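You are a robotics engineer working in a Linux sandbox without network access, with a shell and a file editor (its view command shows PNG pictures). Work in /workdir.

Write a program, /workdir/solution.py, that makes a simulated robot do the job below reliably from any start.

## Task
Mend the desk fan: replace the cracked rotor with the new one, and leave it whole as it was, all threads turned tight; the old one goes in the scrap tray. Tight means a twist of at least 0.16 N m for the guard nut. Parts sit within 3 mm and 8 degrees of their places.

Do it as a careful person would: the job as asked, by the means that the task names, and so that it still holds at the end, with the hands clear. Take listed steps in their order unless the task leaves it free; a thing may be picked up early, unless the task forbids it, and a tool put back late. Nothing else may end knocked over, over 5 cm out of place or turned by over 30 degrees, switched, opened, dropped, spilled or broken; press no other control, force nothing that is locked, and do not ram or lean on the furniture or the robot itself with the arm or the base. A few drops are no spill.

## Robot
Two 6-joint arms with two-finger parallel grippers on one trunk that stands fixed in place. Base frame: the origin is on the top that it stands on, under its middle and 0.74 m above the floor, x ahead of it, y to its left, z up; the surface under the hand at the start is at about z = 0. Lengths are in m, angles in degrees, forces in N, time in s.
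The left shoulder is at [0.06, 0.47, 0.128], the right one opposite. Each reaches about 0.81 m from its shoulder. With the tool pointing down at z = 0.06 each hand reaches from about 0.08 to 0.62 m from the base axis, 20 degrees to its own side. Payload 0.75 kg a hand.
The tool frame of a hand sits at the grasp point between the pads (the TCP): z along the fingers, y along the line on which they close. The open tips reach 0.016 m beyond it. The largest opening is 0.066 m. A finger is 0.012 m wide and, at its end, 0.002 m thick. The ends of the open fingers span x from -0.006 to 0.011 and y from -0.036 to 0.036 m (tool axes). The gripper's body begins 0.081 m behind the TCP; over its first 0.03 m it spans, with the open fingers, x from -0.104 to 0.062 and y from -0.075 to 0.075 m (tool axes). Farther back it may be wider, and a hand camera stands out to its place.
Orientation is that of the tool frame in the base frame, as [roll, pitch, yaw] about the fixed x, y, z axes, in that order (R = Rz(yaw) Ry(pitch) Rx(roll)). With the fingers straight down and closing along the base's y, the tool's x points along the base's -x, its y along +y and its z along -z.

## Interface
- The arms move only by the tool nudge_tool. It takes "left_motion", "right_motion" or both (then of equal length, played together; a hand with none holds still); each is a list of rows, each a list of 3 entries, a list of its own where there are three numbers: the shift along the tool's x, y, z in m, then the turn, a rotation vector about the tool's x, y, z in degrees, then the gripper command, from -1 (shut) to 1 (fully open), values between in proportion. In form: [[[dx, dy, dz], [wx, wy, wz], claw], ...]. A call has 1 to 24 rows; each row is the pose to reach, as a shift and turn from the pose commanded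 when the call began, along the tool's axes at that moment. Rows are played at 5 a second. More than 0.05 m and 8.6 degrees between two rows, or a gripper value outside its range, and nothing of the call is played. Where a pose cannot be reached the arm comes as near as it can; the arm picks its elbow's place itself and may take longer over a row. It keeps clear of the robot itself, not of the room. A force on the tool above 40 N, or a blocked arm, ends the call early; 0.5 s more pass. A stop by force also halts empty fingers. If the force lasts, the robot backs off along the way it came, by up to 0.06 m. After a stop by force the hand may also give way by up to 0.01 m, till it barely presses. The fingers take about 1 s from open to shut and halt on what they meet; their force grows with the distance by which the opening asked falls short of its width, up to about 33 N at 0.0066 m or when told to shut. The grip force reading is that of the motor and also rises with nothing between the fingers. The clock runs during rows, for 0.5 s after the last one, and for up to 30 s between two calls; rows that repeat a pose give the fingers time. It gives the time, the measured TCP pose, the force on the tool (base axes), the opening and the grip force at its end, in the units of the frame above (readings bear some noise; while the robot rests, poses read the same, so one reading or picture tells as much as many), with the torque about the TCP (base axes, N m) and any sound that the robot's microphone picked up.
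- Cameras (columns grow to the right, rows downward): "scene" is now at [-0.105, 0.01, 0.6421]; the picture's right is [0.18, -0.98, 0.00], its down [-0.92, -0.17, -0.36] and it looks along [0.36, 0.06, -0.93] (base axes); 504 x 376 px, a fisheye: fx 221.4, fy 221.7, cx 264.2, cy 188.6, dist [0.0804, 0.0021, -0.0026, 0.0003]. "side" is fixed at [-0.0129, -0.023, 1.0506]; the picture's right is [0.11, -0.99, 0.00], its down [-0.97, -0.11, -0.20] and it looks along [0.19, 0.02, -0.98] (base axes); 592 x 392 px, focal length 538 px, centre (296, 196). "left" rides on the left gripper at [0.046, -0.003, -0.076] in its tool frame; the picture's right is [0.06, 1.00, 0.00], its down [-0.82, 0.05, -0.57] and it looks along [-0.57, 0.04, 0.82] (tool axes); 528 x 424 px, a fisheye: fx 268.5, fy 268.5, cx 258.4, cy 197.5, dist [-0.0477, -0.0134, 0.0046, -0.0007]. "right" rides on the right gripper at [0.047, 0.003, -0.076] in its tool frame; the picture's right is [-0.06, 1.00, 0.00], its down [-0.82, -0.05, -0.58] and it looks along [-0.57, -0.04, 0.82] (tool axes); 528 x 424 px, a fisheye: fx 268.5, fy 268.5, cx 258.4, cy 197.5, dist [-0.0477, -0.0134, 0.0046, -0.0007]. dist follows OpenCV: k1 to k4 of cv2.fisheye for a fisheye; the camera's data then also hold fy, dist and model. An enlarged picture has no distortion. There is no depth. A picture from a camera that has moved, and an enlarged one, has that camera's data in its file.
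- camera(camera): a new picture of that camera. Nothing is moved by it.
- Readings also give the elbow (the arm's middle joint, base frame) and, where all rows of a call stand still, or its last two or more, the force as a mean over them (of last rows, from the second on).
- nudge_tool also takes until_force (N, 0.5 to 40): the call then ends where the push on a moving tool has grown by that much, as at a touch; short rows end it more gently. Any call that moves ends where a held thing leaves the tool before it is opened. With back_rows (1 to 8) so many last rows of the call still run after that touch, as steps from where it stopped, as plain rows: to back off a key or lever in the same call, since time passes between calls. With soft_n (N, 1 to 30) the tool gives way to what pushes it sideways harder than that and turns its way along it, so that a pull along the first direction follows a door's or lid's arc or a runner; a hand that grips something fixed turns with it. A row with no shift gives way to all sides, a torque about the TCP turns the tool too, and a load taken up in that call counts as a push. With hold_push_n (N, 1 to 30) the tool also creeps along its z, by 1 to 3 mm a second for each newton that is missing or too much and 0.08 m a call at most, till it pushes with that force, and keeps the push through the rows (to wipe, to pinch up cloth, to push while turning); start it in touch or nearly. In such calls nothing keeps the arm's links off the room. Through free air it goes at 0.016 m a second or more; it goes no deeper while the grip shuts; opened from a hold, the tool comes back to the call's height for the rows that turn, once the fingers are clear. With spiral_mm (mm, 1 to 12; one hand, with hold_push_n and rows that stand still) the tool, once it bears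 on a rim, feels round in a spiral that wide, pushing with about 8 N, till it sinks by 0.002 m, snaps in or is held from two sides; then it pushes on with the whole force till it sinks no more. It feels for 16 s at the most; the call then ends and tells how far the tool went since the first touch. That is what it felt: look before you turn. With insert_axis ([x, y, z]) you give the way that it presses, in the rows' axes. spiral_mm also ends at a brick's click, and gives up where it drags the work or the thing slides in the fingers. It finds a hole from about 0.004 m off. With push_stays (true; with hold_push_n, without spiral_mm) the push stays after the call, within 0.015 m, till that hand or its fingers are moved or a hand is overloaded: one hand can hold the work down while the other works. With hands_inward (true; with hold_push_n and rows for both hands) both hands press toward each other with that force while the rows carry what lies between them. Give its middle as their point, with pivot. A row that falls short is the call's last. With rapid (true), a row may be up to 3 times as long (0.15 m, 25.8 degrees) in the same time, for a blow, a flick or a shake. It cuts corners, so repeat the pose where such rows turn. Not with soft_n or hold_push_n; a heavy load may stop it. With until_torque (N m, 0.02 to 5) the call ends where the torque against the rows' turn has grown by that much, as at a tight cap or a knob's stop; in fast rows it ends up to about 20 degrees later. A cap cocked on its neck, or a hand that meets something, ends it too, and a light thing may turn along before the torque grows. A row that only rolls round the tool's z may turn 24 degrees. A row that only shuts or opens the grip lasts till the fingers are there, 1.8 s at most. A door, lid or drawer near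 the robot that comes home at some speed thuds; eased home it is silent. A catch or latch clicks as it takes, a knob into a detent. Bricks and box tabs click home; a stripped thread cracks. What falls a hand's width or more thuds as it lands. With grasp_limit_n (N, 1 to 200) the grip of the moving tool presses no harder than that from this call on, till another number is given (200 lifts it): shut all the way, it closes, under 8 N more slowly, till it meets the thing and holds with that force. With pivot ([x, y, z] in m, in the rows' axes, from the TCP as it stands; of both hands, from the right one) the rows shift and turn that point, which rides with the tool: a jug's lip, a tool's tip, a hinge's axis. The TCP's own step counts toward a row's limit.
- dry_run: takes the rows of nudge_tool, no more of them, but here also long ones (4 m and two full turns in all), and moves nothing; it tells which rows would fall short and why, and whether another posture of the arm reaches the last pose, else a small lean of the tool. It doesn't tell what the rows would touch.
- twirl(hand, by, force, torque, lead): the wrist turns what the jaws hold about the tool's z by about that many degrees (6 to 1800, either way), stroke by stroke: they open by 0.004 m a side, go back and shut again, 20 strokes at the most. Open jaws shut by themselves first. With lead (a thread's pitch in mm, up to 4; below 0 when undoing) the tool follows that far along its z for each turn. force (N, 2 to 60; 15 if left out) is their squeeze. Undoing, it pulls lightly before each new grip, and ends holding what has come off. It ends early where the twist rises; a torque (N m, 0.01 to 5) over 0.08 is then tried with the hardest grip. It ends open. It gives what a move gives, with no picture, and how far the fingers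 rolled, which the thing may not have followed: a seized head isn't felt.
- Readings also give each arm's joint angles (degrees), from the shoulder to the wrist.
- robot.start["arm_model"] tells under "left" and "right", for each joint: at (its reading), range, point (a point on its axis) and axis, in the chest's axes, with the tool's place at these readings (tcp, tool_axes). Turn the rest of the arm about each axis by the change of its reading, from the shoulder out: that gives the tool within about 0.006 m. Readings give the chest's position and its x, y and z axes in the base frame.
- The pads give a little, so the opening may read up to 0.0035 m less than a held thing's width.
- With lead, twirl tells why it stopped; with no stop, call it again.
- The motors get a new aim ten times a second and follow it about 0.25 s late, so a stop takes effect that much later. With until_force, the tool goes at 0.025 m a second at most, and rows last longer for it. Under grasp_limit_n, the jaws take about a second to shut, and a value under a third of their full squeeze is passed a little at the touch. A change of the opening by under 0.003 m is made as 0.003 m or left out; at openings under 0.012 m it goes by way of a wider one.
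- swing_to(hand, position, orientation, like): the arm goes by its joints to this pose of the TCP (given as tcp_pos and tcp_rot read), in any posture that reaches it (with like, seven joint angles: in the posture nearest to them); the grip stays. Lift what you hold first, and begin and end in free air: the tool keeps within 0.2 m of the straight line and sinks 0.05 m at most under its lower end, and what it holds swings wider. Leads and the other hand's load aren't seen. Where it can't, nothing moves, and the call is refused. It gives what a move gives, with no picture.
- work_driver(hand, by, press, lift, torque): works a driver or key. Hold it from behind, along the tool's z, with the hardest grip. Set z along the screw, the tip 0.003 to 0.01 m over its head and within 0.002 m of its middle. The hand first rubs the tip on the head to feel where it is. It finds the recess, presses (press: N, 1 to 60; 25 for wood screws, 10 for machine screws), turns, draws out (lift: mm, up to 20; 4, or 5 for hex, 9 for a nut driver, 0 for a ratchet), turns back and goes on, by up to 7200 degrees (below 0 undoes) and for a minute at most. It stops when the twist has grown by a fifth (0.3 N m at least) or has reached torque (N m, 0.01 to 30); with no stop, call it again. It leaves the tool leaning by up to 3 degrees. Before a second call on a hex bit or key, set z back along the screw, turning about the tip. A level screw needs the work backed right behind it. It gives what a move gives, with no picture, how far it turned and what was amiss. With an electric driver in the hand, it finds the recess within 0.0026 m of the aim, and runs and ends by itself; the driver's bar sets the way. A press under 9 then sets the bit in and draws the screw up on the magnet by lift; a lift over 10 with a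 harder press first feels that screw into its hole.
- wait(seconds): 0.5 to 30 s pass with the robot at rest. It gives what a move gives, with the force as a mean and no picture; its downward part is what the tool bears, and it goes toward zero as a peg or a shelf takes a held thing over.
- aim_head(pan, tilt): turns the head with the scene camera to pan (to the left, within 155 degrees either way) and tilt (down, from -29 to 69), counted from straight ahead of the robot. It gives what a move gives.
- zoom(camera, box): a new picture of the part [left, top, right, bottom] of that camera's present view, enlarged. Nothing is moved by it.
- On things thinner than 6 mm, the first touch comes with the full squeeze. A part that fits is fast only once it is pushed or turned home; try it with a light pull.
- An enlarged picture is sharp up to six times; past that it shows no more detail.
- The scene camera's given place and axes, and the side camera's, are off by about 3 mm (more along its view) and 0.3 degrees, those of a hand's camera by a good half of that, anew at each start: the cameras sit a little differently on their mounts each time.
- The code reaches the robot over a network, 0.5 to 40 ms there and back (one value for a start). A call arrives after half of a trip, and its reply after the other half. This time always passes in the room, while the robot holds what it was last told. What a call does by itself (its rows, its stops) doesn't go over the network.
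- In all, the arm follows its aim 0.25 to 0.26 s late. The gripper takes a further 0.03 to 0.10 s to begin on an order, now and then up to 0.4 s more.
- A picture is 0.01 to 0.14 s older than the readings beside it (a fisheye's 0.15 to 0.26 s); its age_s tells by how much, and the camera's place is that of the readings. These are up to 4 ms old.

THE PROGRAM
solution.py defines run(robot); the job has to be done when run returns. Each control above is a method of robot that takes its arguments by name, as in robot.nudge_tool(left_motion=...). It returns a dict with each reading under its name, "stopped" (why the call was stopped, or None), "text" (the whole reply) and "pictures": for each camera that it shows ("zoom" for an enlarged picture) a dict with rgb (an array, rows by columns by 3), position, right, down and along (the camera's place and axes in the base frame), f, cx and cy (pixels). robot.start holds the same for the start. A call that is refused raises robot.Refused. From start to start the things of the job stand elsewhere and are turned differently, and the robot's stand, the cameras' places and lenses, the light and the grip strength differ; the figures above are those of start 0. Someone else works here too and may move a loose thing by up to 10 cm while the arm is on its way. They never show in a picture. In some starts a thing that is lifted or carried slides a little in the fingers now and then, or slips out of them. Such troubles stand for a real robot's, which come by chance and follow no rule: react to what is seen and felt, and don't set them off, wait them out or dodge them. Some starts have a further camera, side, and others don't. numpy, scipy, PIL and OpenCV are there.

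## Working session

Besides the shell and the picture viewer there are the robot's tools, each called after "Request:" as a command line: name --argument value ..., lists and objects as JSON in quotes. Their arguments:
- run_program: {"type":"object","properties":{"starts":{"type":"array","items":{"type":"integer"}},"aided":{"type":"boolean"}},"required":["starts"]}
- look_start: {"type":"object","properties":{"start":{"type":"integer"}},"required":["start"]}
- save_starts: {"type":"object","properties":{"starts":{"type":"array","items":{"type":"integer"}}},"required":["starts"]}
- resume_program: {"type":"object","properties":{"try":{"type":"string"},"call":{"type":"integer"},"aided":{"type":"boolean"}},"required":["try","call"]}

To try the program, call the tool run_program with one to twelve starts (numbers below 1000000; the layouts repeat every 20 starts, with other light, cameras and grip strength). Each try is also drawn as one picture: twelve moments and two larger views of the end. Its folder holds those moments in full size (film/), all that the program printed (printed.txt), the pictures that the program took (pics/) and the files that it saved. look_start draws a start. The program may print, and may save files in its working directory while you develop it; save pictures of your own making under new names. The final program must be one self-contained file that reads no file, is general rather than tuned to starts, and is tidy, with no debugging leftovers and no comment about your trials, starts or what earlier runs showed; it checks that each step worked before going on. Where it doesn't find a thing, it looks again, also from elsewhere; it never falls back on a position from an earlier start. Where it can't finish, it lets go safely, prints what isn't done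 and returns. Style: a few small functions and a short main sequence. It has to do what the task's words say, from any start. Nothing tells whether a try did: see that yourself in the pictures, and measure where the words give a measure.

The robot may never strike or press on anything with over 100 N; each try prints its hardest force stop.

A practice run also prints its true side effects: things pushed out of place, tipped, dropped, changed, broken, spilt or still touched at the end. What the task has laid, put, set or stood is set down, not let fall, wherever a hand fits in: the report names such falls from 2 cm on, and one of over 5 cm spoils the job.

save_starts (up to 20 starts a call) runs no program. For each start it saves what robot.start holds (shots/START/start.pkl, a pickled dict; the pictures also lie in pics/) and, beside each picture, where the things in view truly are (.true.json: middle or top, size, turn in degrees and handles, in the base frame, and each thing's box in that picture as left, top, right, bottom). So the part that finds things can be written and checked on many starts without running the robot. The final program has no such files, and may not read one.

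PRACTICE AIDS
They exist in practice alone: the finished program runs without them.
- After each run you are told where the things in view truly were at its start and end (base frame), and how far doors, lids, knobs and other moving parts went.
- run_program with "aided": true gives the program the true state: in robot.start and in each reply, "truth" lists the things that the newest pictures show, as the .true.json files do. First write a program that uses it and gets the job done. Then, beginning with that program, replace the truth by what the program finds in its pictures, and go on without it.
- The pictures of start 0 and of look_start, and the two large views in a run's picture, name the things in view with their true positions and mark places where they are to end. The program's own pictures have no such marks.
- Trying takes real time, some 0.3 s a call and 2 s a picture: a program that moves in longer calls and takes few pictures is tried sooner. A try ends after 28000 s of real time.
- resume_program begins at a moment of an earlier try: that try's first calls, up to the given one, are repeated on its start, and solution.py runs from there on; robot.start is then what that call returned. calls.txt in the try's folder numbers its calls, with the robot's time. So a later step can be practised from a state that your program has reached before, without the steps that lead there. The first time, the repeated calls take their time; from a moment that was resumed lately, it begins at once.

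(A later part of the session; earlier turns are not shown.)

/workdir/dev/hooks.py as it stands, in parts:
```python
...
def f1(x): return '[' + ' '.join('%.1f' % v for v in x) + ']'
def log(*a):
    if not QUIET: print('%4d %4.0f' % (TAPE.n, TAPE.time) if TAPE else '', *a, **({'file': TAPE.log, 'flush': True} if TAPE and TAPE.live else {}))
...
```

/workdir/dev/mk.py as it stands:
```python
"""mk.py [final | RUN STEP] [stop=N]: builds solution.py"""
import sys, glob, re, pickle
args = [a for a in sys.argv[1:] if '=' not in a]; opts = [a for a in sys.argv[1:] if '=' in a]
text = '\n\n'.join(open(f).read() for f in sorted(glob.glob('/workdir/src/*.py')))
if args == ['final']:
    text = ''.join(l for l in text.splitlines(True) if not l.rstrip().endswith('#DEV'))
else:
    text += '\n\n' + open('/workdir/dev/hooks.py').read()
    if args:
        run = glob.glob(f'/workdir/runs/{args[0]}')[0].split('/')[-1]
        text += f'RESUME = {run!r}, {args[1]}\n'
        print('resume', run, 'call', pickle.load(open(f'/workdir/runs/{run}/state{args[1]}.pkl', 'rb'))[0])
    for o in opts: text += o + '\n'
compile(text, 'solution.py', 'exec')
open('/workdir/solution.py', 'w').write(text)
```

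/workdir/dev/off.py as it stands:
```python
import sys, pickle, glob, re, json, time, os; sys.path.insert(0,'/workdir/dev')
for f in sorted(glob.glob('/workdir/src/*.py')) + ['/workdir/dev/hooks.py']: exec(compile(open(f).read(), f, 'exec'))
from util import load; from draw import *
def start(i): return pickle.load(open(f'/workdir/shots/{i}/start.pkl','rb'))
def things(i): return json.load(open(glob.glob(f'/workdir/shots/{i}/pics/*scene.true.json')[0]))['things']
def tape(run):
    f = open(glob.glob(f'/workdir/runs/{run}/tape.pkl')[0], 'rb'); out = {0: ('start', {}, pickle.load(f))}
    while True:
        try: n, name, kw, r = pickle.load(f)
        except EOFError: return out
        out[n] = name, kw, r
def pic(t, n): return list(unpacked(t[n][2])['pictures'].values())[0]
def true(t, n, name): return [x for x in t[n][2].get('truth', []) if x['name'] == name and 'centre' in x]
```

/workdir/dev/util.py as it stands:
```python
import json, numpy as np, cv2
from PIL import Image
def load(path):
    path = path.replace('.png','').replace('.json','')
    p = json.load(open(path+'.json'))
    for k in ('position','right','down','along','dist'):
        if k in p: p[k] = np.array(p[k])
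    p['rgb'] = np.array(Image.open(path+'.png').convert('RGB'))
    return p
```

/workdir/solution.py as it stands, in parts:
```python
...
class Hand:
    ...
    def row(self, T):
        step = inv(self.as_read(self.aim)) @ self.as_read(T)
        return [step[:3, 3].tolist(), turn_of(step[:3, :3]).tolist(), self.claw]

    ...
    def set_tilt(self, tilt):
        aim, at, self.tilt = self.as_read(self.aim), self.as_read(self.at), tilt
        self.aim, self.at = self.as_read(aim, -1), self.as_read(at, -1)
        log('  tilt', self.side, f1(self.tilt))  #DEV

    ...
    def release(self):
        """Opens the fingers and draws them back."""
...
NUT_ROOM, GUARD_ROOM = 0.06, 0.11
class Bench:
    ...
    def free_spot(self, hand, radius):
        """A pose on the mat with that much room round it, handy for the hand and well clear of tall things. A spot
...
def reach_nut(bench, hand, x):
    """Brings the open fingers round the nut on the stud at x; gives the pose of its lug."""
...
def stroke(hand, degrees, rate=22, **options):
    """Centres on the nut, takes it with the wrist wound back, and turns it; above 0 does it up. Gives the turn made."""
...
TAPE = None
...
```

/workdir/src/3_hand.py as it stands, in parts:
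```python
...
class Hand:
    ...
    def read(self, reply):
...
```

```bash
cd /workdir && cat > dev/e_stroke.py <<'EOF'
exec(open('/workdir/dev/off.py').read())
for run in sys.argv[1:]:
    t=tape(run); print(run)
    S={}
    for l in open(f'runs/{run}/log.txt'):
        if '  stroke' in l: S[int(l.split()[0])]=l
    def fan(n):
        while n>0:
            f=true(t,n,'desk fan')
            if f: return np.r_[np.array(f[0]['centre'][:2])*1000,f[0]['yaw'],f[0]['tilt']]
            n-=1
        return np.zeros(4)
    for n in sorted(S):
        kw=t[n][1]; side='left' if 'left_motion' in kw else 'right'
        r1,r0,rm=t[n][2],t[n-1][2],None
        k=n-2
        while 'left_tcp_pos' not in t[k][2]: k-=1
        rm=t[k][2]
        p=lambda r: np.array(r[side+'_tcp_pos'])*1000
        j=lambda r: np.array(r[side+'_joint angles'])
        print(n,side[0],'%5.0f'%(j(r1)-j(r0))[6],'shut dp',f1(p(r0)-p(rm)),'dfan',f1(fan(n-1)-fan(k)),'| roll dp',f1(p(r1)-p(r0)),'dj',f1((j(r1)-j(r0))[:6]),'dfan',f1(fan(n)-fan(n-1)),'tw',S[n].split('twist')[1].split()[0], 'open',r0[side+'_opening'],r1[side+'_opening'])
EOF
python3 dev/e_stroke.py 045_start10 045_start3 045_start14 045_start4
```

```text
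045_start10
27 r  -327 shut dp [0.1 0.0 -0.9] dfan [1.0 0.0 0.0 0.0] | roll dp [1.1 0.0 0.6] dj [-0.1 0.4 0.0 -0.7 -0.1 0.6] dfan [0.0 0.0 1.0 0.0] tw -0.03 open 0.024 0.024
37 r  -332 shut dp [0.7 -0.3 -1.2] dfan [0.0 0.0 0.0 0.0] | roll dp [1.9 -0.8 0.4] dj [-0.2 0.1 0.0 -0.2 -0.1 0.1] dfan [0.0 -1.0 0.0 0.0] tw -0.04 open 0.024 0.024
44 r  -332 shut dp [0.1 -0.1 -0.3] dfan [0.0 0.0 0.0 0.0] | roll dp [0.2 0.1 0.7] dj [0.1 0.4 0.0 -0.8 -0.1 0.8] dfan [0.0 0.0 0.0 0.0] tw -0.01 open 0.0242 0.0242
51 r  -332 shut dp [0.3 -0.2 0.0] dfan [0.0 0.0 0.0 0.0] | roll dp [0.0 0.2 0.5] dj [0.0 0.0 0.0 -0.2 0.1 0.1] dfan [0.0 0.0 0.0 0.0] tw -0.03 open 0.0244 0.024
58 r  -332 shut dp [0.0 0.0 -1.1] dfan [0.0 0.0 0.0 0.0] | roll dp [0.3 0.0 0.8] dj [0.0 0.2 0.0 -0.5 -0.1 0.5] dfan [0.0 0.0 0.0 0.0] tw -0.03 open 0.0244 0.0242
65 r  -332 shut dp [-0.2 0.1 -1.1] dfan [0.0 0.0 0.0 0.0] | roll dp [1.4 -0.2 0.5] dj [-0.1 0.2 0.0 -0.3 -0.3 0.2] dfan [1.0 0.0 0.0 0.0] tw -0.06 open 0.0242 0.0242
72 r  -332 shut dp [0.3 -0.1 -0.4] dfan [0.0 0.0 0.0 0.0] | roll dp [0.8 0.1 0.6] dj [0.0 0.0 0.0 -0.1 -0.1 0.0] dfan [0.0 0.0 0.0 0.0] tw -0.07 open 0.0244 0.0242
121 l   327 shut dp [0.0 0.0 -0.1] dfan [0.0 0.0 0.0 0.0] | roll dp [0.0 0.4 0.5] dj [-0.1 0.0 0.0 0.0 0.1 0.2] dfan [0.0 0.0 1.0 0.0] tw -0.04 open 0.0248 0.0248
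128 l   332 shut dp [0.5 0.9 -0.3] dfan [0.0 0.0 0.0 0.0] | roll dp [-1.4 1.4 0.6] dj [0.0 0.1 0.0 -0.1 0.1 0.8] dfan [3.0 2.0 3.0 0.0] tw -0.06 open 0.0248 0.0246
136 l   332 shut dp [0.0 0.2 -0.3] dfan [0.0 0.0 0.0 0.0] | roll dp [-1.8 1.5 0.6] dj [0.0 0.0 0.0 -0.2 0.0 1.0] dfan [4.0 2.0 4.0 0.0] tw -0.03 open 0.0246 0.0246
143 l   332 shut dp [0.0 0.0 -0.1] dfan [0.0 0.0 0.0 0.0] | roll dp [-2.4 1.3 0.8] dj [0.1 0.0 0.0 -0.2 0.1 0.9] dfan [4.0 3.0 5.0 0.0] tw 0.03 open 0.0244 0.0244
150 l   332 shut dp [-0.1 0.6 -0.9] dfan [0.0 0.0 0.0 0.0] | roll dp [-1.1 0.6 0.7] dj [0.0 -0.1 0.0 -0.1 0.0 0.4] dfan [2.0 1.0 2.0 0.0] tw -0.06 open 0.0242 0.0242
159 l   332 shut dp [-0.1 -0.2 -0.1] dfan [0.0 1.0 0.0 0.0] | roll dp [-2.2 1.8 0.5] dj [0.0 0.1 0.0 -0.3 0.2 1.1] dfan [5.0 4.0 6.0 0.0] tw -0.06 open 0.0242 0.0242
168 l   332 shut dp [0.1 0.1 0.0] dfan [0.0 0.0 0.0 0.0] | roll dp [-2.6 0.6 0.4] dj [0.0 -0.1 0.0 0.0 0.5 0.6] dfan [6.0 5.0 6.0 0.0] tw -0.13 open 0.0244 0.0244
045_start3
24 r  -327 shut dp [-0.2 0.2 -0.1] dfan [1.0 0.0 0.0 0.0] | roll dp [-1.8 -1.0 0.3] dj [0.0 0.1 0.0 -0.2 0.1 0.8] dfan [1.0 -1.0 -2.0 0.0] tw -0.09 open 0.0244 0.0244
31 r  -333 shut dp [0.4 -0.3 -0.5] dfan [0.0 0.0 0.0 0.0] | roll dp [-1.7 -1.0 0.3] dj [0.0 0.0 0.0 -0.1 0.3 0.6] dfan [1.0 -1.0 -1.0 0.0] tw -0.11 open 0.0244 0.0244
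38 r  -332 shut dp [0.2 0.0 -0.5] dfan [0.0 0.0 0.0 0.0] | roll dp [-0.9 -0.5 0.3] dj [0.0 0.0 0.0 -0.1 0.2 0.3] dfan [0.0 0.0 -1.0 0.0] tw -0.04 open 0.0244 0.0244
45 r  -332 shut dp [-0.1 -0.3 -0.8] dfan [0.0 0.0 0.0 0.0] | roll dp [0.2 -1.2 0.6] dj [0.0 0.0 0.0 -0.1 -0.2 0.5] dfan [3.0 -2.0 -1.0 0.0] tw -0.04 open 0.0244 0.0244
52 r  -332 shut dp [0.9 -0.2 -0.3] dfan [0.0 0.0 0.0 0.0] | roll dp [-1.3 -0.7 0.4] dj [0.2 0.0 0.0 -0.1 -0.2 0.5] dfan [1.0 0.0 -1.0 0.0] tw -0.02 open 0.0244 0.0244
60 r  -332 shut dp [-0.2 0.2 -1.4] dfan [0.0 0.0 0.0 0.0] | roll dp [-0.1 -1.9 0.5] dj [-0.1 0.1 0.0 -0.1 0.0 0.6] dfan [2.0 -2.0 -1.0 0.0] tw -0.04 open 0.0244 0.0244
67 r  -332 shut dp [0.6 -0.3 -0.9] dfan [0.0 0.0 -1.0 0.0] | roll dp [-1.4 -0.2 0.7] dj [0.1 0.0 0.0 -0.1 0.0 0.4] dfan [2.0 -1.0 -1.0 0.0] tw -0.04 open 0.0244 0.0244
116 l   328 shut dp [-0.2 0.0 -0.1] dfan [0.0 0.0 0.0 0.0] | roll dp [-0.9 0.5 0.2] dj [0.0 0.0 0.0 -0.1 0.1 0.3] dfan [0.0 1.0 0.0 0.0] tw -0.00 open 0.0246 0.0246
123 l   332 shut dp [-0.3 -0.1 -0.2] dfan [-1.0 1.0 0.0 0.0] | roll dp [-0.2 -0.1 0.7] dj [0.0 0.0 0.0 -0.1 0.1 0.2] dfan [1.0 0.0 0.0 0.0] tw -0.02 open 0.0249 0.0249
130 l   332 shut dp [-0.2 0.1 -1.2] dfan [-1.0 0.0 0.0 0.0] | roll dp [0.3 0.1 0.7] dj [0.1 0.0 0.0 -0.1 -0.1 0.2] dfan [1.0 0.0 0.0 0.0] tw -0.05 open 0.0249 0.0249
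137 l   332 shut dp [-0.5 -0.2 -0.2] dfan [-1.0 0.0 -1.0 0.0] | roll dp [0.0 0.1 0.7] dj [-0.1 0.0 0.0 -0.1 0.2 0.2] dfan [0.0 0.0 1.0 0.0] tw -0.02 open 0.0249 0.0249
144 l   332 shut dp [-0.1 -0.2 -0.6] dfan [0.0 0.0 -1.0 0.0] | roll dp [-0.1 0.3 0.7] dj [0.0 0.0 0.0 -0.1 0.0 0.3] dfan [1.0 1.0 1.0 0.0] tw -0.05 open 0.0249 0.0249
151 l   332 shut dp [-0.7 -0.1 -0.7] dfan [0.0 0.0 -1.0 0.0] | roll dp [-0.3 -0.1 0.9] dj [0.0 -0.1 0.0 -0.1 0.1 0.1] dfan [0.0 0.0 1.0 0.0] tw -0.04 open 0.0246 0.0246
158 l   332 shut dp [-0.7 -0.3 -0.4] dfan [0.0 0.0 -1.0 0.0] | roll dp [0.5 0.1 0.5] dj [-0.1 0.0 0.0 -0.1 0.1 0.1] dfan [0.0 0.0 0.0 0.0] tw -0.03 open 0.0246 0.0246
440 r   279 shut dp [-1.0 0.4 -0.6] dfan [0.0 0.0 0.0 0.0] | roll dp [3.0 -3.1 -0.9] dj [-0.5 0.1 0.0 0.0 -0.2 0.5] dfan [6.0 -2.0 -4.0 0.0] tw 0.08 open 0.0244 0.0244
447 r   280 shut dp [0.2 -0.1 -0.7] dfan [0.0 0.0 0.0 0.0] | roll dp [2.0 -2.3 -1.0] dj [-0.2 0.1 0.0 0.1 -0.2 0.3] dfan [0.0 -1.0 -1.0 0.0] tw 0.04 open 0.0249 0.0249
454 r   280 shut dp [-0.4 0.1 -0.4] dfan [0.0 -1.0 0.0 0.0] | roll dp [1.0 -1.7 -0.9] dj [-0.2 0.1 0.0 0.0 -0.1 0.2] dfan [2.0 -1.0 -1.0 0.0] tw 0.06 open 0.0246 0.0246
461 r   279 shut dp [-0.6 -0.1 -1.1] dfan [0.0 0.0 0.0 0.0] | roll dp [2.2 -3.2 -0.7] dj [-0.4 0.0 0.0 0.1 -0.3 0.5] dfan [2.0 -2.0 -2.0 0.0] tw 0.13 open 0.0241 0.0241
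468 r   279 shut dp [-0.4 0.2 -0.5] dfan [-1.0 -1.0 1.0 0.0] | roll dp [1.9 -3.6 -1.4] dj [-0.3 0.1 0.0 0.2 -0.4 0.5] dfan [3.0 -2.0 -2.0 0.0] tw 0.12 open 0.0246 0.0244
475 r   279 shut dp [-0.7 0.5 -0.7] dfan [-1.0 -1.0 1.0 0.0] | roll dp [-0.3 -1.3 -1.1] dj [-0.1 0.1 0.0 0.1 0.1 0.2] dfan [4.0 -1.0 -4.0 0.0] tw 0.10 open 0.0249 0.0249
482 r   182 shut dp [-0.4 0.1 -0.8] dfan [0.0 0.0 0.0 0.0] | roll dp [0.1 0.1 -0.7] dj [-0.1 0.2 0.0 -0.1 0.0 0.1] dfan [6.0 -3.0 -6.0 0.0] tw -0.25 open 0.0244 0.0244
565 l  -279 shut dp [0.1 0.0 -0.9] dfan [0.0 1.0 1.0 0.0] | roll dp [0.9 0.3 -0.5] dj [0.0 0.1 0.0 0.0 -0.3 -0.1] dfan [0.0 0.0 0.0 0.0] tw 0.06 open 0.0241 0.0241
573 l  -280 shut dp [-0.2 -0.1 -0.2] dfan [0.0 0.0 0.0 0.0] | roll dp [0.7 0.2 -0.8] dj [-0.1 0.1 0.0 0.0 -0.1 0.0] dfan [0.0 0.0 0.0 0.0] tw 0.02 open 0.0246 0.0246
580 l  -279 shut dp [-0.1 0.2 -0.2] dfan [1.0 0.0 -1.0 0.0] | roll dp [-0.1 0.1 -0.8] dj [0.0 0.2 0.0 0.0 0.0 0.0] dfan [0.0 0.0 0.0 0.0] tw 0.08 open 0.0246 0.0246
587 l  -279 shut dp [-0.4 0.0 -1.1] dfan [0.0 0.0 0.0 0.0] | roll dp [0.0 -0.3 -1.0] dj [-0.1 0.2 0.0 -0.1 0.1 0.0] dfan [0.0 0.0 0.0 0.0] tw 0.06 open 0.0241 0.0241
594 l  -279 shut dp [-0.3 -0.1 -0.1] dfan [0.0 0.0 0.0 0.0] | roll dp [-0.1 -0.3 -1.2] dj [0.0 0.2 0.0 0.0 0.0 0.1] dfan [0.0 0.0 0.0 0.0] tw 0.07 open 0.0246 0.0246
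601 l  -280 shut dp [-0.2 0.0 -0.9] dfan [0.0 0.0 0.0 0.0] | roll dp [0.7 0.0 -0.6] dj [0.0 0.1 0.0 0.0 -0.1 0.1] dfan [0.0 0.0 0.0 0.0] tw 0.06 open 0.0246 0.0246
608 l  -165 shut dp [-0.3 0.0 -0.3] dfan [1.0 0.0 -1.0 0.0] | roll dp [0.6 0.2 -0.6] dj [-0.1 0.1 0.0 -0.1 0.0 0.1] dfan [-1.0 0.0 0.0 0.0] tw -0.32 open 0.0241 0.0241
045_start14
24 r  -328 shut dp [0.1 0.0 0.0] dfan [0.0 -1.0 0.0 0.0] | roll dp [0.0 -0.3 0.5] dj [0.0 0.1 0.0 -0.2 0.0 0.2] dfan [0.0 0.0 0.0 0.0] tw -0.05 open 0.0246 0.0246
31 r  -332 shut dp [-0.3 0.2 -0.1] dfan [0.0 0.0 1.0 0.0] | roll dp [0.7 -0.5 0.5] dj [0.0 0.1 0.0 -0.3 -0.2 0.3] dfan [-1.0 0.0 0.0 0.0] tw -0.02 open 0.0243 0.0243
38 r  -332 shut dp [-0.5 0.3 -0.1] dfan [0.0 0.0 0.0 0.0] | roll dp [0.0 0.0 0.6] dj [0.0 0.3 0.0 -0.7 -0.1 0.8] dfan [0.0 0.0 0.0 0.0] tw -0.04 open 0.0246 0.0243
45 r  -332 shut dp [-0.3 -0.7 -2.7] dfan [0.0 0.0 0.0 0.0] | roll dp [0.0 -0.2 0.2] dj [0.0 0.0 0.0 0.0 -0.1 0.1] dfan [0.0 0.0 1.0 0.0] tw -0.08 open 0.0246 0.0243
53 r  -332 shut dp [0.2 0.0 -0.2] dfan [0.0 0.0 0.0 0.0] | roll dp [0.2 0.0 0.4] dj [-0.1 0.0 0.0 -0.1 0.0 0.2] dfan [0.0 0.0 0.0 0.0] tw -0.04 open 0.0243 0.0243
60 r  -332 shut dp [0.0 0.1 -0.6] dfan [0.0 0.0 0.0 0.0] | roll dp [0.8 -0.3 0.5] dj [0.0 0.2 0.0 -0.5 -0.2 0.5] dfan [0.0 0.0 0.0 0.0] tw -0.03 open 0.0243 0.0243
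67 r  -332 shut dp [0.2 -0.1 -0.1] dfan [0.0 0.0 0.0 0.0] | roll dp [0.3 -0.2 0.4] dj [0.0 0.0 0.0 -0.1 -0.1 0.1] dfan [0.0 0.0 0.0 0.0] tw -0.01 open 0.0243 0.0243
115 l   327 shut dp [0.0 -0.2 -0.7] dfan [0.0 0.0 0.0 0.0] | roll dp [-0.1 2.3 0.5] dj [-0.1 0.1 0.0 -0.2 -0.1 0.8] dfan [3.0 1.0 3.0 0.0] tw -0.05 open 0.0243 0.0243
124 l   332 shut dp [-0.3 -0.3 -0.2] dfan [0.0 0.0 0.0 0.0] | roll dp [-0.8 1.9 1.0] dj [-0.1 0.1 0.0 -0.3 0.1 0.8] dfan [3.0 0.0 3.0 0.0] tw -0.05 open 0.0243 0.0243
133 l   331 shut dp [-0.2 -0.4 -0.1] dfan [0.0 0.0 0.0 0.0] | roll dp [-0.5 2.7 0.5] dj [-0.2 0.0 0.0 -0.1 0.1 0.7] dfan [4.0 1.0 3.0 0.0] tw -0.10 open 0.0243 0.0243
140 l   332 shut dp [-0.1 0.0 -1.1] dfan [0.0 0.0 0.0 0.0] | roll dp [-0.3 1.1 1.0] dj [-0.1 0.0 0.0 -0.2 0.1 0.4] dfan [2.0 1.0 2.0 0.0] tw -0.08 open 0.0243 0.0243
147 l   332 shut dp [-0.3 -0.2 -0.4] dfan [0.0 0.0 0.0 0.0] | roll dp [-1.1 1.3 0.7] dj [0.0 -0.1 0.0 0.0 0.0 0.5] dfan [3.0 0.0 3.0 0.0] tw -0.04 open 0.0243 0.0243
154 l   332 shut dp [-0.8 0.0 -1.2] dfan [0.0 0.0 0.0 0.0] | roll dp [-1.1 1.4 0.7] dj [0.0 0.2 0.0 -0.5 0.1 1.1] dfan [0.0 1.0 1.0 0.0] tw -0.06 open 0.0243 0.0243
161 l   332 shut dp [-0.2 -0.3 -0.1] dfan [0.0 0.0 0.0 0.0] | roll dp [-0.6 1.1 0.6] dj [0.0 0.1 0.0 -0.2 0.0 0.6] dfan [2.0 2.0 2.0 0.0] tw -0.05 open 0.0243 0.0243
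463 r   280 shut dp [1.0 -0.6 -0.5] dfan [0.0 0.0 0.0 0.0] | roll dp [-0.6 0.6 -0.8] dj [0.1 0.4 0.0 -0.4 0.1 0.3] dfan [1.0 0.0 0.0 0.0] tw 0.05 open 0.0243 0.024
470 r   279 shut dp [0.7 -1.0 -0.6] dfan [0.0 0.0 0.0 0.0] | roll dp [0.2 0.3 -1.1] dj [0.0 0.0 0.0 0.2 0.2 -0.2] dfan [0.0 0.0 1.0 0.0] tw 0.02 open 0.0246 0.0246
477 r   280 shut dp [0.1 -0.1 -0.2] dfan [0.0 0.0 0.0 0.0] | roll dp [0.3 0.1 -1.0] dj [0.0 0.0 0.0 0.1 0.0 -0.1] dfan [0.0 0.0 0.0 0.0] tw 0.07 open 0.0248 0.0248
484 r   279 shut dp [0.7 -0.2 -0.3] dfan [0.0 0.0 0.0 0.0] | roll dp [-1.4 0.7 -0.9] dj [0.0 0.1 0.0 -0.1 0.3 0.3] dfan [1.0 0.0 -1.0 0.0] tw 0.06 open 0.024 0.024
491 r   280 shut dp [0.4 -0.3 -0.9] dfan [0.0 0.0 0.0 0.0] | roll dp [-0.1 0.0 -1.4] dj [0.0 0.1 0.0 0.1 0.0 -0.1] dfan [0.0 0.0 0.0 0.0] tw 0.06 open 0.0246 0.0243
499 r   280 shut dp [-0.3 0.0 -1.1] dfan [0.0 0.0 0.0 0.0] | roll dp [1.2 -1.1 -0.9] dj [-0.1 0.4 0.0 -0.5 -0.1 0.6] dfan [1.0 -1.0 0.0 0.0] tw 0.05 open 0.0248 0.0248
506 r   279 shut dp [0.2 -0.9 -1.5] dfan [0.0 0.0 0.0 0.0] | roll dp [0.0 0.1 -1.3] dj [-0.1 0.2 0.0 -0.1 0.2 0.1] dfan [0.0 0.0 0.0 0.0] tw 0.08 open 0.0246 0.0246
514 r   170 shut dp [0.3 -0.3 -0.1] dfan [0.0 0.0 0.0 0.0] | roll dp [0.0 0.2 -0.8] dj [0.0 0.2 0.0 -0.1 0.2 0.2] dfan [0.0 1.0 0.0 0.0] tw -0.26 open 0.0243 0.024
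581 l  -280 shut dp [-0.2 0.2 -2.4] dfan [0.0 0.0 0.0 0.0] | roll dp [-1.7 -0.5 -0.9] dj [0.1 0.1 0.0 0.0 0.0 0.2] dfan [1.0 2.0 1.0 0.0] tw 0.03 open 0.0243 0.0243
589 l  -280 shut dp [0.0 0.7 -2.6] dfan [0.0 0.0 0.0 0.0] | roll dp [0.0 0.5 -0.8] dj [0.0 0.1 0.0 0.0 -0.2 0.1] dfan [0.0 2.0 -1.0 0.0] tw 0.05 open 0.0246 0.0246
596 l  -280 shut dp [0.0 0.0 -0.4] dfan [0.0 0.0 0.0 0.0] | roll dp [0.5 1.5 -1.0] dj [-0.1 0.1 0.0 -0.1 0.0 0.3] dfan [0.0 4.0 -2.0 0.0] tw 0.09 open 0.0248 0.0246
603 l  -280 shut dp [0.2 0.2 -0.3] dfan [0.0 0.0 1.0 0.0] | roll dp [-2.0 0.5 -0.9] dj [0.1 0.1 0.0 0.0 0.0 0.6] dfan [2.0 2.0 1.0 0.0] tw 0.09 open 0.0243 0.0243
610 l  -279 shut dp [0.0 0.0 -0.5] dfan [0.0 0.0 0.0 0.0] | roll dp [-2.3 -0.4 -0.5] dj [0.1 0.1 0.0 0.0 0.2 0.4] dfan [0.0 1.0 1.0 0.0] tw 0.06 open 0.0246 0.0246
617 l  -280 shut dp [0.2 0.7 -0.8] dfan [0.0 0.0 0.0 0.0] | roll dp [-1.6 0.4 -0.7] dj [0.0 0.1 0.0 0.0 -0.1 0.5] dfan [1.0 3.0 0.0 0.0] tw 0.05 open 0.0248 0.0248
648 l  -168 shut dp [0.3 0.2 -0.1] dfan [0.0 0.0 1.0 0.0] | roll dp [-0.4 -1.5 -0.2] dj [0.1 0.2 0.0 -0.1 0.0 0.0] dfan [-3.0 1.0 -2.0 0.0] tw -0.27 open 0.0243 0.0243
045_start4
23 r  -327 shut dp [1.0 -0.8 -1.1] dfan [0.0 0.0 -1.0 0.0] | roll dp [-0.6 -0.1 0.7] dj [0.0 0.0 0.0 -0.2 0.2 0.4] dfan [0.0 0.0 0.0 0.0] tw -0.03 open 0.0245 0.0243
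30 r  -332 shut dp [1.3 -1.7 -1.6] dfan [0.0 0.0 0.0 0.0] | roll dp [-0.7 -0.8 0.6] dj [-0.1 0.0 0.0 -0.1 0.0 0.3] dfan [1.0 -2.0 -1.0 0.0] tw -0.09 open 0.0241 0.0241
37 r  -332 shut dp [0.2 -0.6 -0.7] dfan [0.0 0.0 0.0 0.0] | roll dp [-0.5 -1.2 0.8] dj [0.0 0.1 0.0 -0.2 -0.1 0.6] dfan [1.0 -1.0 -1.0 0.0] tw -0.12 open 0.0243 0.0243
44 r  -332 shut dp [0.2 -0.4 -1.7] dfan [0.0 0.0 0.0 0.0] | roll dp [-0.7 -0.3 0.5] dj [0.0 0.0 0.0 -0.2 0.2 0.5] dfan [1.0 -1.0 -1.0 0.0] tw -0.03 open 0.0245 0.0243
52 r  -332 shut dp [0.8 -0.6 -1.1] dfan [0.0 0.0 0.0 0.0] | roll dp [-1.6 -1.0 0.5] dj [0.0 0.0 0.0 -0.1 0.1 0.6] dfan [0.0 -2.0 -1.0 0.0] tw -0.02 open 0.0245 0.0243
61 r  -333 shut dp [0.5 -0.5 -0.4] dfan [0.0 0.0 0.0 0.0] | roll dp [-1.2 -0.8 0.7] dj [0.1 0.0 0.0 -0.1 0.1 0.5] dfan [1.0 0.0 -1.0 0.0] tw -0.04 open 0.0245 0.0245
70 r  -331 shut dp [1.2 -1.6 -0.6] dfan [0.0 0.0 0.0 0.0] | roll dp [-1.7 0.0 0.4] dj [0.1 0.1 0.0 -0.3 0.1 0.7] dfan [0.0 -1.0 -1.0 0.0] tw -0.08 open 0.0247 0.0245
117 l   327 shut dp [0.0 1.5 -3.0] dfan [0.0 0.0 0.0 0.0] | roll dp [-0.1 -0.2 0.5] dj [0.0 0.0 0.0 -0.1 0.1 0.1] dfan [0.0 0.0 0.0 0.0] tw -0.03 open 0.0241 0.0241
126 l   332 shut dp [0.8 1.0 0.0] dfan [0.0 0.0 0.0 0.0] | roll dp [0.4 -0.5 0.7] dj [-0.2 0.3 0.0 -0.7 0.2 0.5] dfan [1.0 -1.0 0.0 0.0] tw -0.07 open 0.0241 0.0241
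135 l   332 shut dp [0.5 0.6 -0.2] dfan [0.0 0.0 0.0 0.0] | roll dp [-1.5 0.2 0.5] dj [0.0 0.1 0.0 -0.1 0.3 0.4] dfan [0.0 1.0 1.0 0.0] tw -0.03 open 0.0241 0.0241
142 l   332 shut dp [0.5 0.3 -0.2] dfan [0.0 0.0 0.0 0.0] | roll dp [-0.9 0.0 0.4] dj [0.0 0.0 0.0 0.0 0.3 0.2] dfan [1.0 0.0 1.0 0.0] tw -0.07 open 0.0241 0.0241
151 l   332 shut dp [1.0 0.4 0.0] dfan [0.0 0.0 0.0 0.0] | roll dp [0.0 -0.4 0.5] dj [-0.1 0.4 0.0 -0.7 0.3 0.7] dfan [0.0 0.0 0.0 0.0] tw -0.04 open 0.0241 0.0241
160 l   332 shut dp [1.3 0.5 -0.2] dfan [0.0 0.0 0.0 0.0] | roll dp [0.2 -0.5 0.5] dj [-0.1 0.2 0.0 -0.4 0.4 0.4] dfan [0.0 0.0 0.0 0.0] tw -0.06 open 0.0241 0.0241
168 l   332 shut dp [1.6 0.5 -0.1] dfan [0.0 0.0 0.0 0.0] | roll dp [-1.1 -0.4 0.5] dj [0.1 -0.1 0.0 0.0 0.2 0.1] dfan [1.0 0.0 0.0 0.0] tw -0.02 open 0.0241 0.0241
477 r   280 shut dp [0.6 -0.5 0.0] dfan [0.0 0.0 0.0 0.0] | roll dp [0.8 -2.1 -0.7] dj [-0.2 0.1 0.0 0.0 0.0 0.2] dfan [0.0 0.0 0.0 0.0] tw 0.04 open 0.0241 0.0241
484 r   280 shut dp [0.2 -1.6 -1.4] dfan [0.0 0.0 0.0 0.0] | roll dp [1.5 -1.6 -0.9] dj [-0.2 0.1 0.0 0.0 -0.2 0.1] dfan [0.0 0.0 0.0 0.0] tw 0.06 open 0.0248 0.0247
491 r   280 shut dp [0.5 -1.2 0.1] dfan [0.0 1.0 0.0 0.0] | roll dp [2.9 -2.1 -1.0] dj [-0.2 0.2 0.0 -0.1 -0.4 0.1] dfan [1.0 -1.0 0.0 0.0] tw 0.05 open 0.0247 0.0247
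498 r   280 shut dp [1.2 -1.4 -1.8] dfan [0.0 1.0 0.0 0.0] | roll dp [0.5 -1.2 -0.6] dj [-0.1 0.1 0.0 -0.1 -0.2 0.3] dfan [0.0 0.0 0.0 0.0] tw 0.02 open 0.0241 0.0241
505 r   279 shut dp [0.7 -0.6 -0.2] dfan [0.0 0.0 0.0 0.0] | roll dp [2.3 -2.3 -0.8] dj [-0.3 0.2 0.0 -0.1 -0.1 0.3] dfan [1.0 0.0 0.0 0.0] tw 0.08 open 0.0247 0.0247
513 r   280 shut dp [1.0 -1.2 -0.7] dfan [0.0 0.0 1.0 0.0] | roll dp [0.9 -1.5 -0.7] dj [-0.1 0.1 0.0 -0.1 -0.2 0.2] dfan [0.0 0.0 0.0 0.0] tw 0.06 open 0.0248 0.0248
520 r   170 shut dp [0.4 -0.7 -0.4] dfan [1.0 1.0 0.0 0.0] | roll dp [2.2 0.1 -0.3] dj [-0.2 0.1 0.0 -0.1 0.0 -0.3] dfan [-3.0 -1.0 1.0 0.0] tw -0.31 open 0.0243 0.0243
587 l  -280 shut dp [0.4 0.2 -1.2] dfan [0.0 0.0 0.0 0.0] | roll dp [1.4 0.0 -0.4] dj [-0.1 0.1 0.0 -0.1 -0.1 -0.2] dfan [0.0 0.0 -1.0 0.0] tw 0.02 open 0.0243 0.0241
596 l  -279 shut dp [-0.2 0.0 -0.5] dfan [0.0 0.0 0.0 0.0] | roll dp [0.9 0.4 -1.0] dj [-0.1 0.0 0.0 0.1 0.0 -0.1] dfan [1.0 0.0 0.0 0.0] tw 0.07 open 0.0248 0.0248
603 l  -279 shut dp [0.5 0.1 -0.1] dfan [0.0 0.0 1.0 0.0] | roll dp [0.0 0.3 -1.0] dj [0.0 0.0 0.0 0.1 0.0 -0.1] dfan [0.0 0.0 -1.0 0.0] tw 0.05 open 0.0247 0.0247
610 l  -279 shut dp [-0.2 0.8 -2.2] dfan [-1.0 0.0 1.0 0.0] | roll dp [0.2 0.1 -1.0] dj [0.1 0.1 0.0 -0.2 -0.1 0.1] dfan [1.0 0.0 0.0 0.0] tw 0.05 open 0.0241 0.0241
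620 l  -279 shut dp [0.3 -0.4 -1.9] dfan [0.0 0.0 0.0 0.0] | roll dp [1.0 0.6 -0.8] dj [0.0 0.2 0.0 -0.1 -0.2 0.0] dfan [0.0 1.0 0.0 0.0] tw 0.03 open 0.0247 0.0247
627 l  -279 shut dp [0.1 -0.3 -0.5] dfan [0.0 0.0 0.0 0.0] | roll dp [3.1 0.5 -0.8] dj [-0.2 0.2 0.0 -0.2 -0.3 -0.1] dfan [1.0 -1.0 -1.0 0.0] tw 0.06 open 0.0247 0.0247
634 l  -171 shut dp [-0.1 1.5 -2.2] dfan [0.0 0.0 1.0 0.0] | roll dp [2.2 1.2 -0.7] dj [-0.2 0.1 0.0 0.0 -0.3 0.0] dfan [0.0 0.0 -1.0 0.0] tw -0.31 open 0.0241 0.0241
```

```bash
cd /workdir && python3 - <<'EOF'
exec(open('/workdir/dev/off.py').read())
for i in range(20):
    T=things(i); f=[t for t in T if t['name']=='desk fan'][0]
    c=np.array(f['centre'][:2]); y=np.radians(f['yaw']); d=.09*np.array([np.cos(y),np.sin(y)])
    s=start(i); sh={k:np.add(s['arm_model'][k]['point'][1],s['chest position'])[:2] for k in('left','right')}
    print(i,c,f['yaw'],'R stud: %.3f (l %.3f)'%(norm(c+d-sh['right']),norm(c+d-sh['left'])),'L stud: %.3f (r %.3f)'%(norm(c-d-sh['left']),norm(c-d-sh['right'])),'centre l %.3f r %.3f'%(norm(c-sh['left']),norm(c-sh['right'])), s['chest position'])
EOF
```

```text
0 [ 0.182 -0.021] -96.0 R stud: 0.377 (l 0.591) L stud: 0.423 (r 0.554) centre l 0.506 r 0.465 [-0.0002, 0.0001, 0.1279]
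1 [0.292 0.001] -127.0 R stud: 0.437 (l 0.569) L stud: 0.489 (r 0.614) centre l 0.523 r 0.525 [0.0003, -0.0, 0.128]
2 [ 0.278 -0.084] -112.0 R stud: 0.354 (l 0.663) L stud: 0.533 (r 0.533) centre l 0.595 r 0.443 [0.0, -0.0002, 0.128]
3 [ 0.201 -0.033] -74.0 R stud: 0.388 (l 0.613) L stud: 0.433 (r 0.536) centre l 0.523 r 0.459 [-0.0001, 0.0001, 0.1281]
4 [ 0.343 -0.041] -76.0 R stud: 0.458 (l 0.672) L stud: 0.498 (r 0.579) centre l 0.584 r 0.514 [0.0, 0.0001, 0.1282]
5 [ 0.368 -0.021] -95.0 R stud: 0.468 (l 0.653) L stud: 0.510 (r 0.625) centre l 0.579 r 0.545 [0.0001, -0.0003, 0.1281]
6 [ 0.274 -0.044] -140.0 R stud: 0.396 (l 0.590) L stud: 0.537 (r 0.561) centre l 0.557 r 0.477 [-0.0, 0.0, 0.128]
7 [ 0.301 -0.021] -90.0 R stud: 0.432 (l 0.629) L stud: 0.468 (r 0.590) centre l 0.547 r 0.510 [-0.0001, -0.0, 0.1281]
8 [0.206 0.027] -97.0 R stud: 0.429 (l 0.549) L stud: 0.387 (r 0.607) centre l 0.466 r 0.518 [0.0002, -0.0, 0.128]
9 [ 0.308 -0.007] -62.0 R stud: 0.481 (l 0.628) L stud: 0.448 (r 0.580) centre l 0.538 r 0.525 [-0.0001, 0.0001, 0.128]
10 [0.324 0.072] -89.0 R stud: 0.524 (l 0.556) L stud: 0.405 (r 0.684) centre l 0.478 r 0.603 [0.0001, 0.0002, 0.1279]
11 [ 0.236 -0.013] -46.0 R stud: 0.459 (l 0.598) L stud: 0.433 (r 0.534) centre l 0.514 r 0.490 [0.0, 0.0001, 0.1281]
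12 [ 0.282 -0.047] -74.0 R stud: 0.417 (l 0.652) L stud: 0.474 (r 0.546) centre l 0.563 r 0.478 [0.0001, 0.0001, 0.1282]
13 [ 0.315 -0.054] -105.0 R stud: 0.402 (l 0.654) L stud: 0.518 (r 0.575) centre l 0.583 r 0.488 [0.0001, 0.0002, 0.1278]
14 [0.367 0.022] -110.0 R stud: 0.492 (l 0.600) L stud: 0.496 (r 0.668) centre l 0.543 r 0.580 [-0.0001, 0.0001, 0.1282]
15 [ 0.303 -0.092] -102.0 R stud: 0.367 (l 0.688) L stud: 0.541 (r 0.534) centre l 0.612 r 0.449 [-0.0, -0.0, 0.1279]
16 [0.345 0.054] -59.0 R stud: 0.556 (l 0.594) L stud: 0.414 (r 0.647) centre l 0.504 r 0.597 [0.0001, -0.0001, 0.1279]
17 [ 0.318 -0.048] -87.0 R stud: 0.423 (l 0.662) L stud: 0.497 (r 0.571) centre l 0.579 r 0.495 [-0.0, -0.0, 0.1279]
18 [ 0.28 -0.03] -104.0 R stud: 0.405 (l 0.620) L stud: 0.478 (r 0.580) centre l 0.546 r 0.492 [-0.0, -0.0001, 0.128]
19 [ 0.203 -0.065] -51.0 R stud: 0.390 (l 0.637) L stud: 0.473 (r 0.483) centre l 0.554 r 0.429 [0.0001, 0.0001, 0.1282]
```

```bash
cd /workdir && cat > dev/x_creep.py <<'EOF'
def fan_true():
    TAPE.camera(camera='scene')
    f = [t for t in TAPE.truth if t['name'] == 'desk fan'][0]
    return np.r_[np.array(f['centre'][:2]) * 1000, f['yaw']]
def remove_nut(bench, x):
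    hand = bench.right if x > 0 else bench.left
    bench.free_spot(hand, NUT_ROOM)
    lug = reach_nut(bench, hand, x)
    stroke(hand, -330)
    tilt = hand.tilt
    for force, dt in VARIANTS:
        hand.robot.nudge_tool(**{hand.side + '_motion': [hand.row(hand.aim)]}, grasp_limit_n=force)
        hand.set_tilt(tilt + dt)
        a = fan_true(); stroke(hand, -330); stroke(hand, -330); b = fan_true(); stroke(hand, 305); stroke(hand, 305); c = fan_true()
        log('CREEP', force, dt, 'undo', f1(b - a), 'do', f1(c - b))
    hand.release()
    raise SystemExit
STEPS = tuple((n, remove_nut, *d) if i < 2 else (n, f, *d) for i, (n, f, *d) in enumerate(STEPS))
VARIANTS = [(200, (0, 0, 0)), (10, (0, 0, 0)), (5, (0, 0, 0)), (2.5, (0, 0, 0)), (200, (1.5, 0, 0)), (200, (-1.5, 0, 0)), (200, (0, 1.5, 0)), (200, (0, -1.5, 0))]
EOF
python3 dev/mk.py 045_start10 1 && cat dev/x_creep.py >> solution.py
```

```text
resume 045_start10 call 101
```

Request:
resume_program --try "045_start10" --call 101 --aided true

```text
start 10: the program ran to its end; ended at 802 s after 397 calls; force stops 0; side effects: none; picture: runs/046_start10/film.png
truly, at the start (base frame, m): desk fan middle [0.324, 0.072, 0.053], turned -89.0 degrees; fan guard middle [0.324, 0.072, 0.104], turned -89.0 degrees; new rotor middle [0.262, -0.215, 0.014], turned -103.0 degrees; guard nut middle [0.323, 0.162, 0.106], turned -89.0 degrees; guard nut middle [0.326, -0.018, 0.106], turned -89.0 degrees; cracked rotor middle [0.323, 0.07, 0.078], turned -89.0 degrees; scrap tray top [0.272, 0.305, 0.004], turned -85.0 degrees; scrap tray middle [0.272, 0.305, 0.015], turned -85.0 degrees; leaflet middle [0.554, 0.089, 0.133], turned -87.0 degrees
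truly, at the end (base frame, m): desk fan middle [0.374, 0.124, 0.053], turned -33.0 degrees; fan guard middle [0.374, 0.125, 0.104], turned -33.0 degrees; new rotor middle [0.262, -0.215, 0.014], turned -103.0 degrees; guard nut middle [0.305, 0.085, 0.013], turned 8.0 degrees; guard nut middle [0.166, -0.091, 0.008], turned -90.0 degrees; cracked rotor middle [0.374, 0.122, 0.078], turned -33.0 degrees; scrap tray top [0.272, 0.305, 0.004], turned -85.0 degrees; scrap tray middle [0.272, 0.305, 0.015], turned -85.0 degrees; leaflet middle [0.554, 0.089, 0.133], turned -87.0 degrees
Trouble in taking the left nut off: the nut is not where it was
Trouble in taking the left nut off: the nut is not where it was
Trouble in taking the left nut off: the nut is not where it was
Trouble in taking the left nut off: the nut is not where it was
Trouble in taking the left nut off: the nut is not where it was
Not done: taking the left nut off, taking the guard off, scrapping the cracked rotor, fitting the new rotor, fitting the guard, doing up the right nut, doing up the left nut
```

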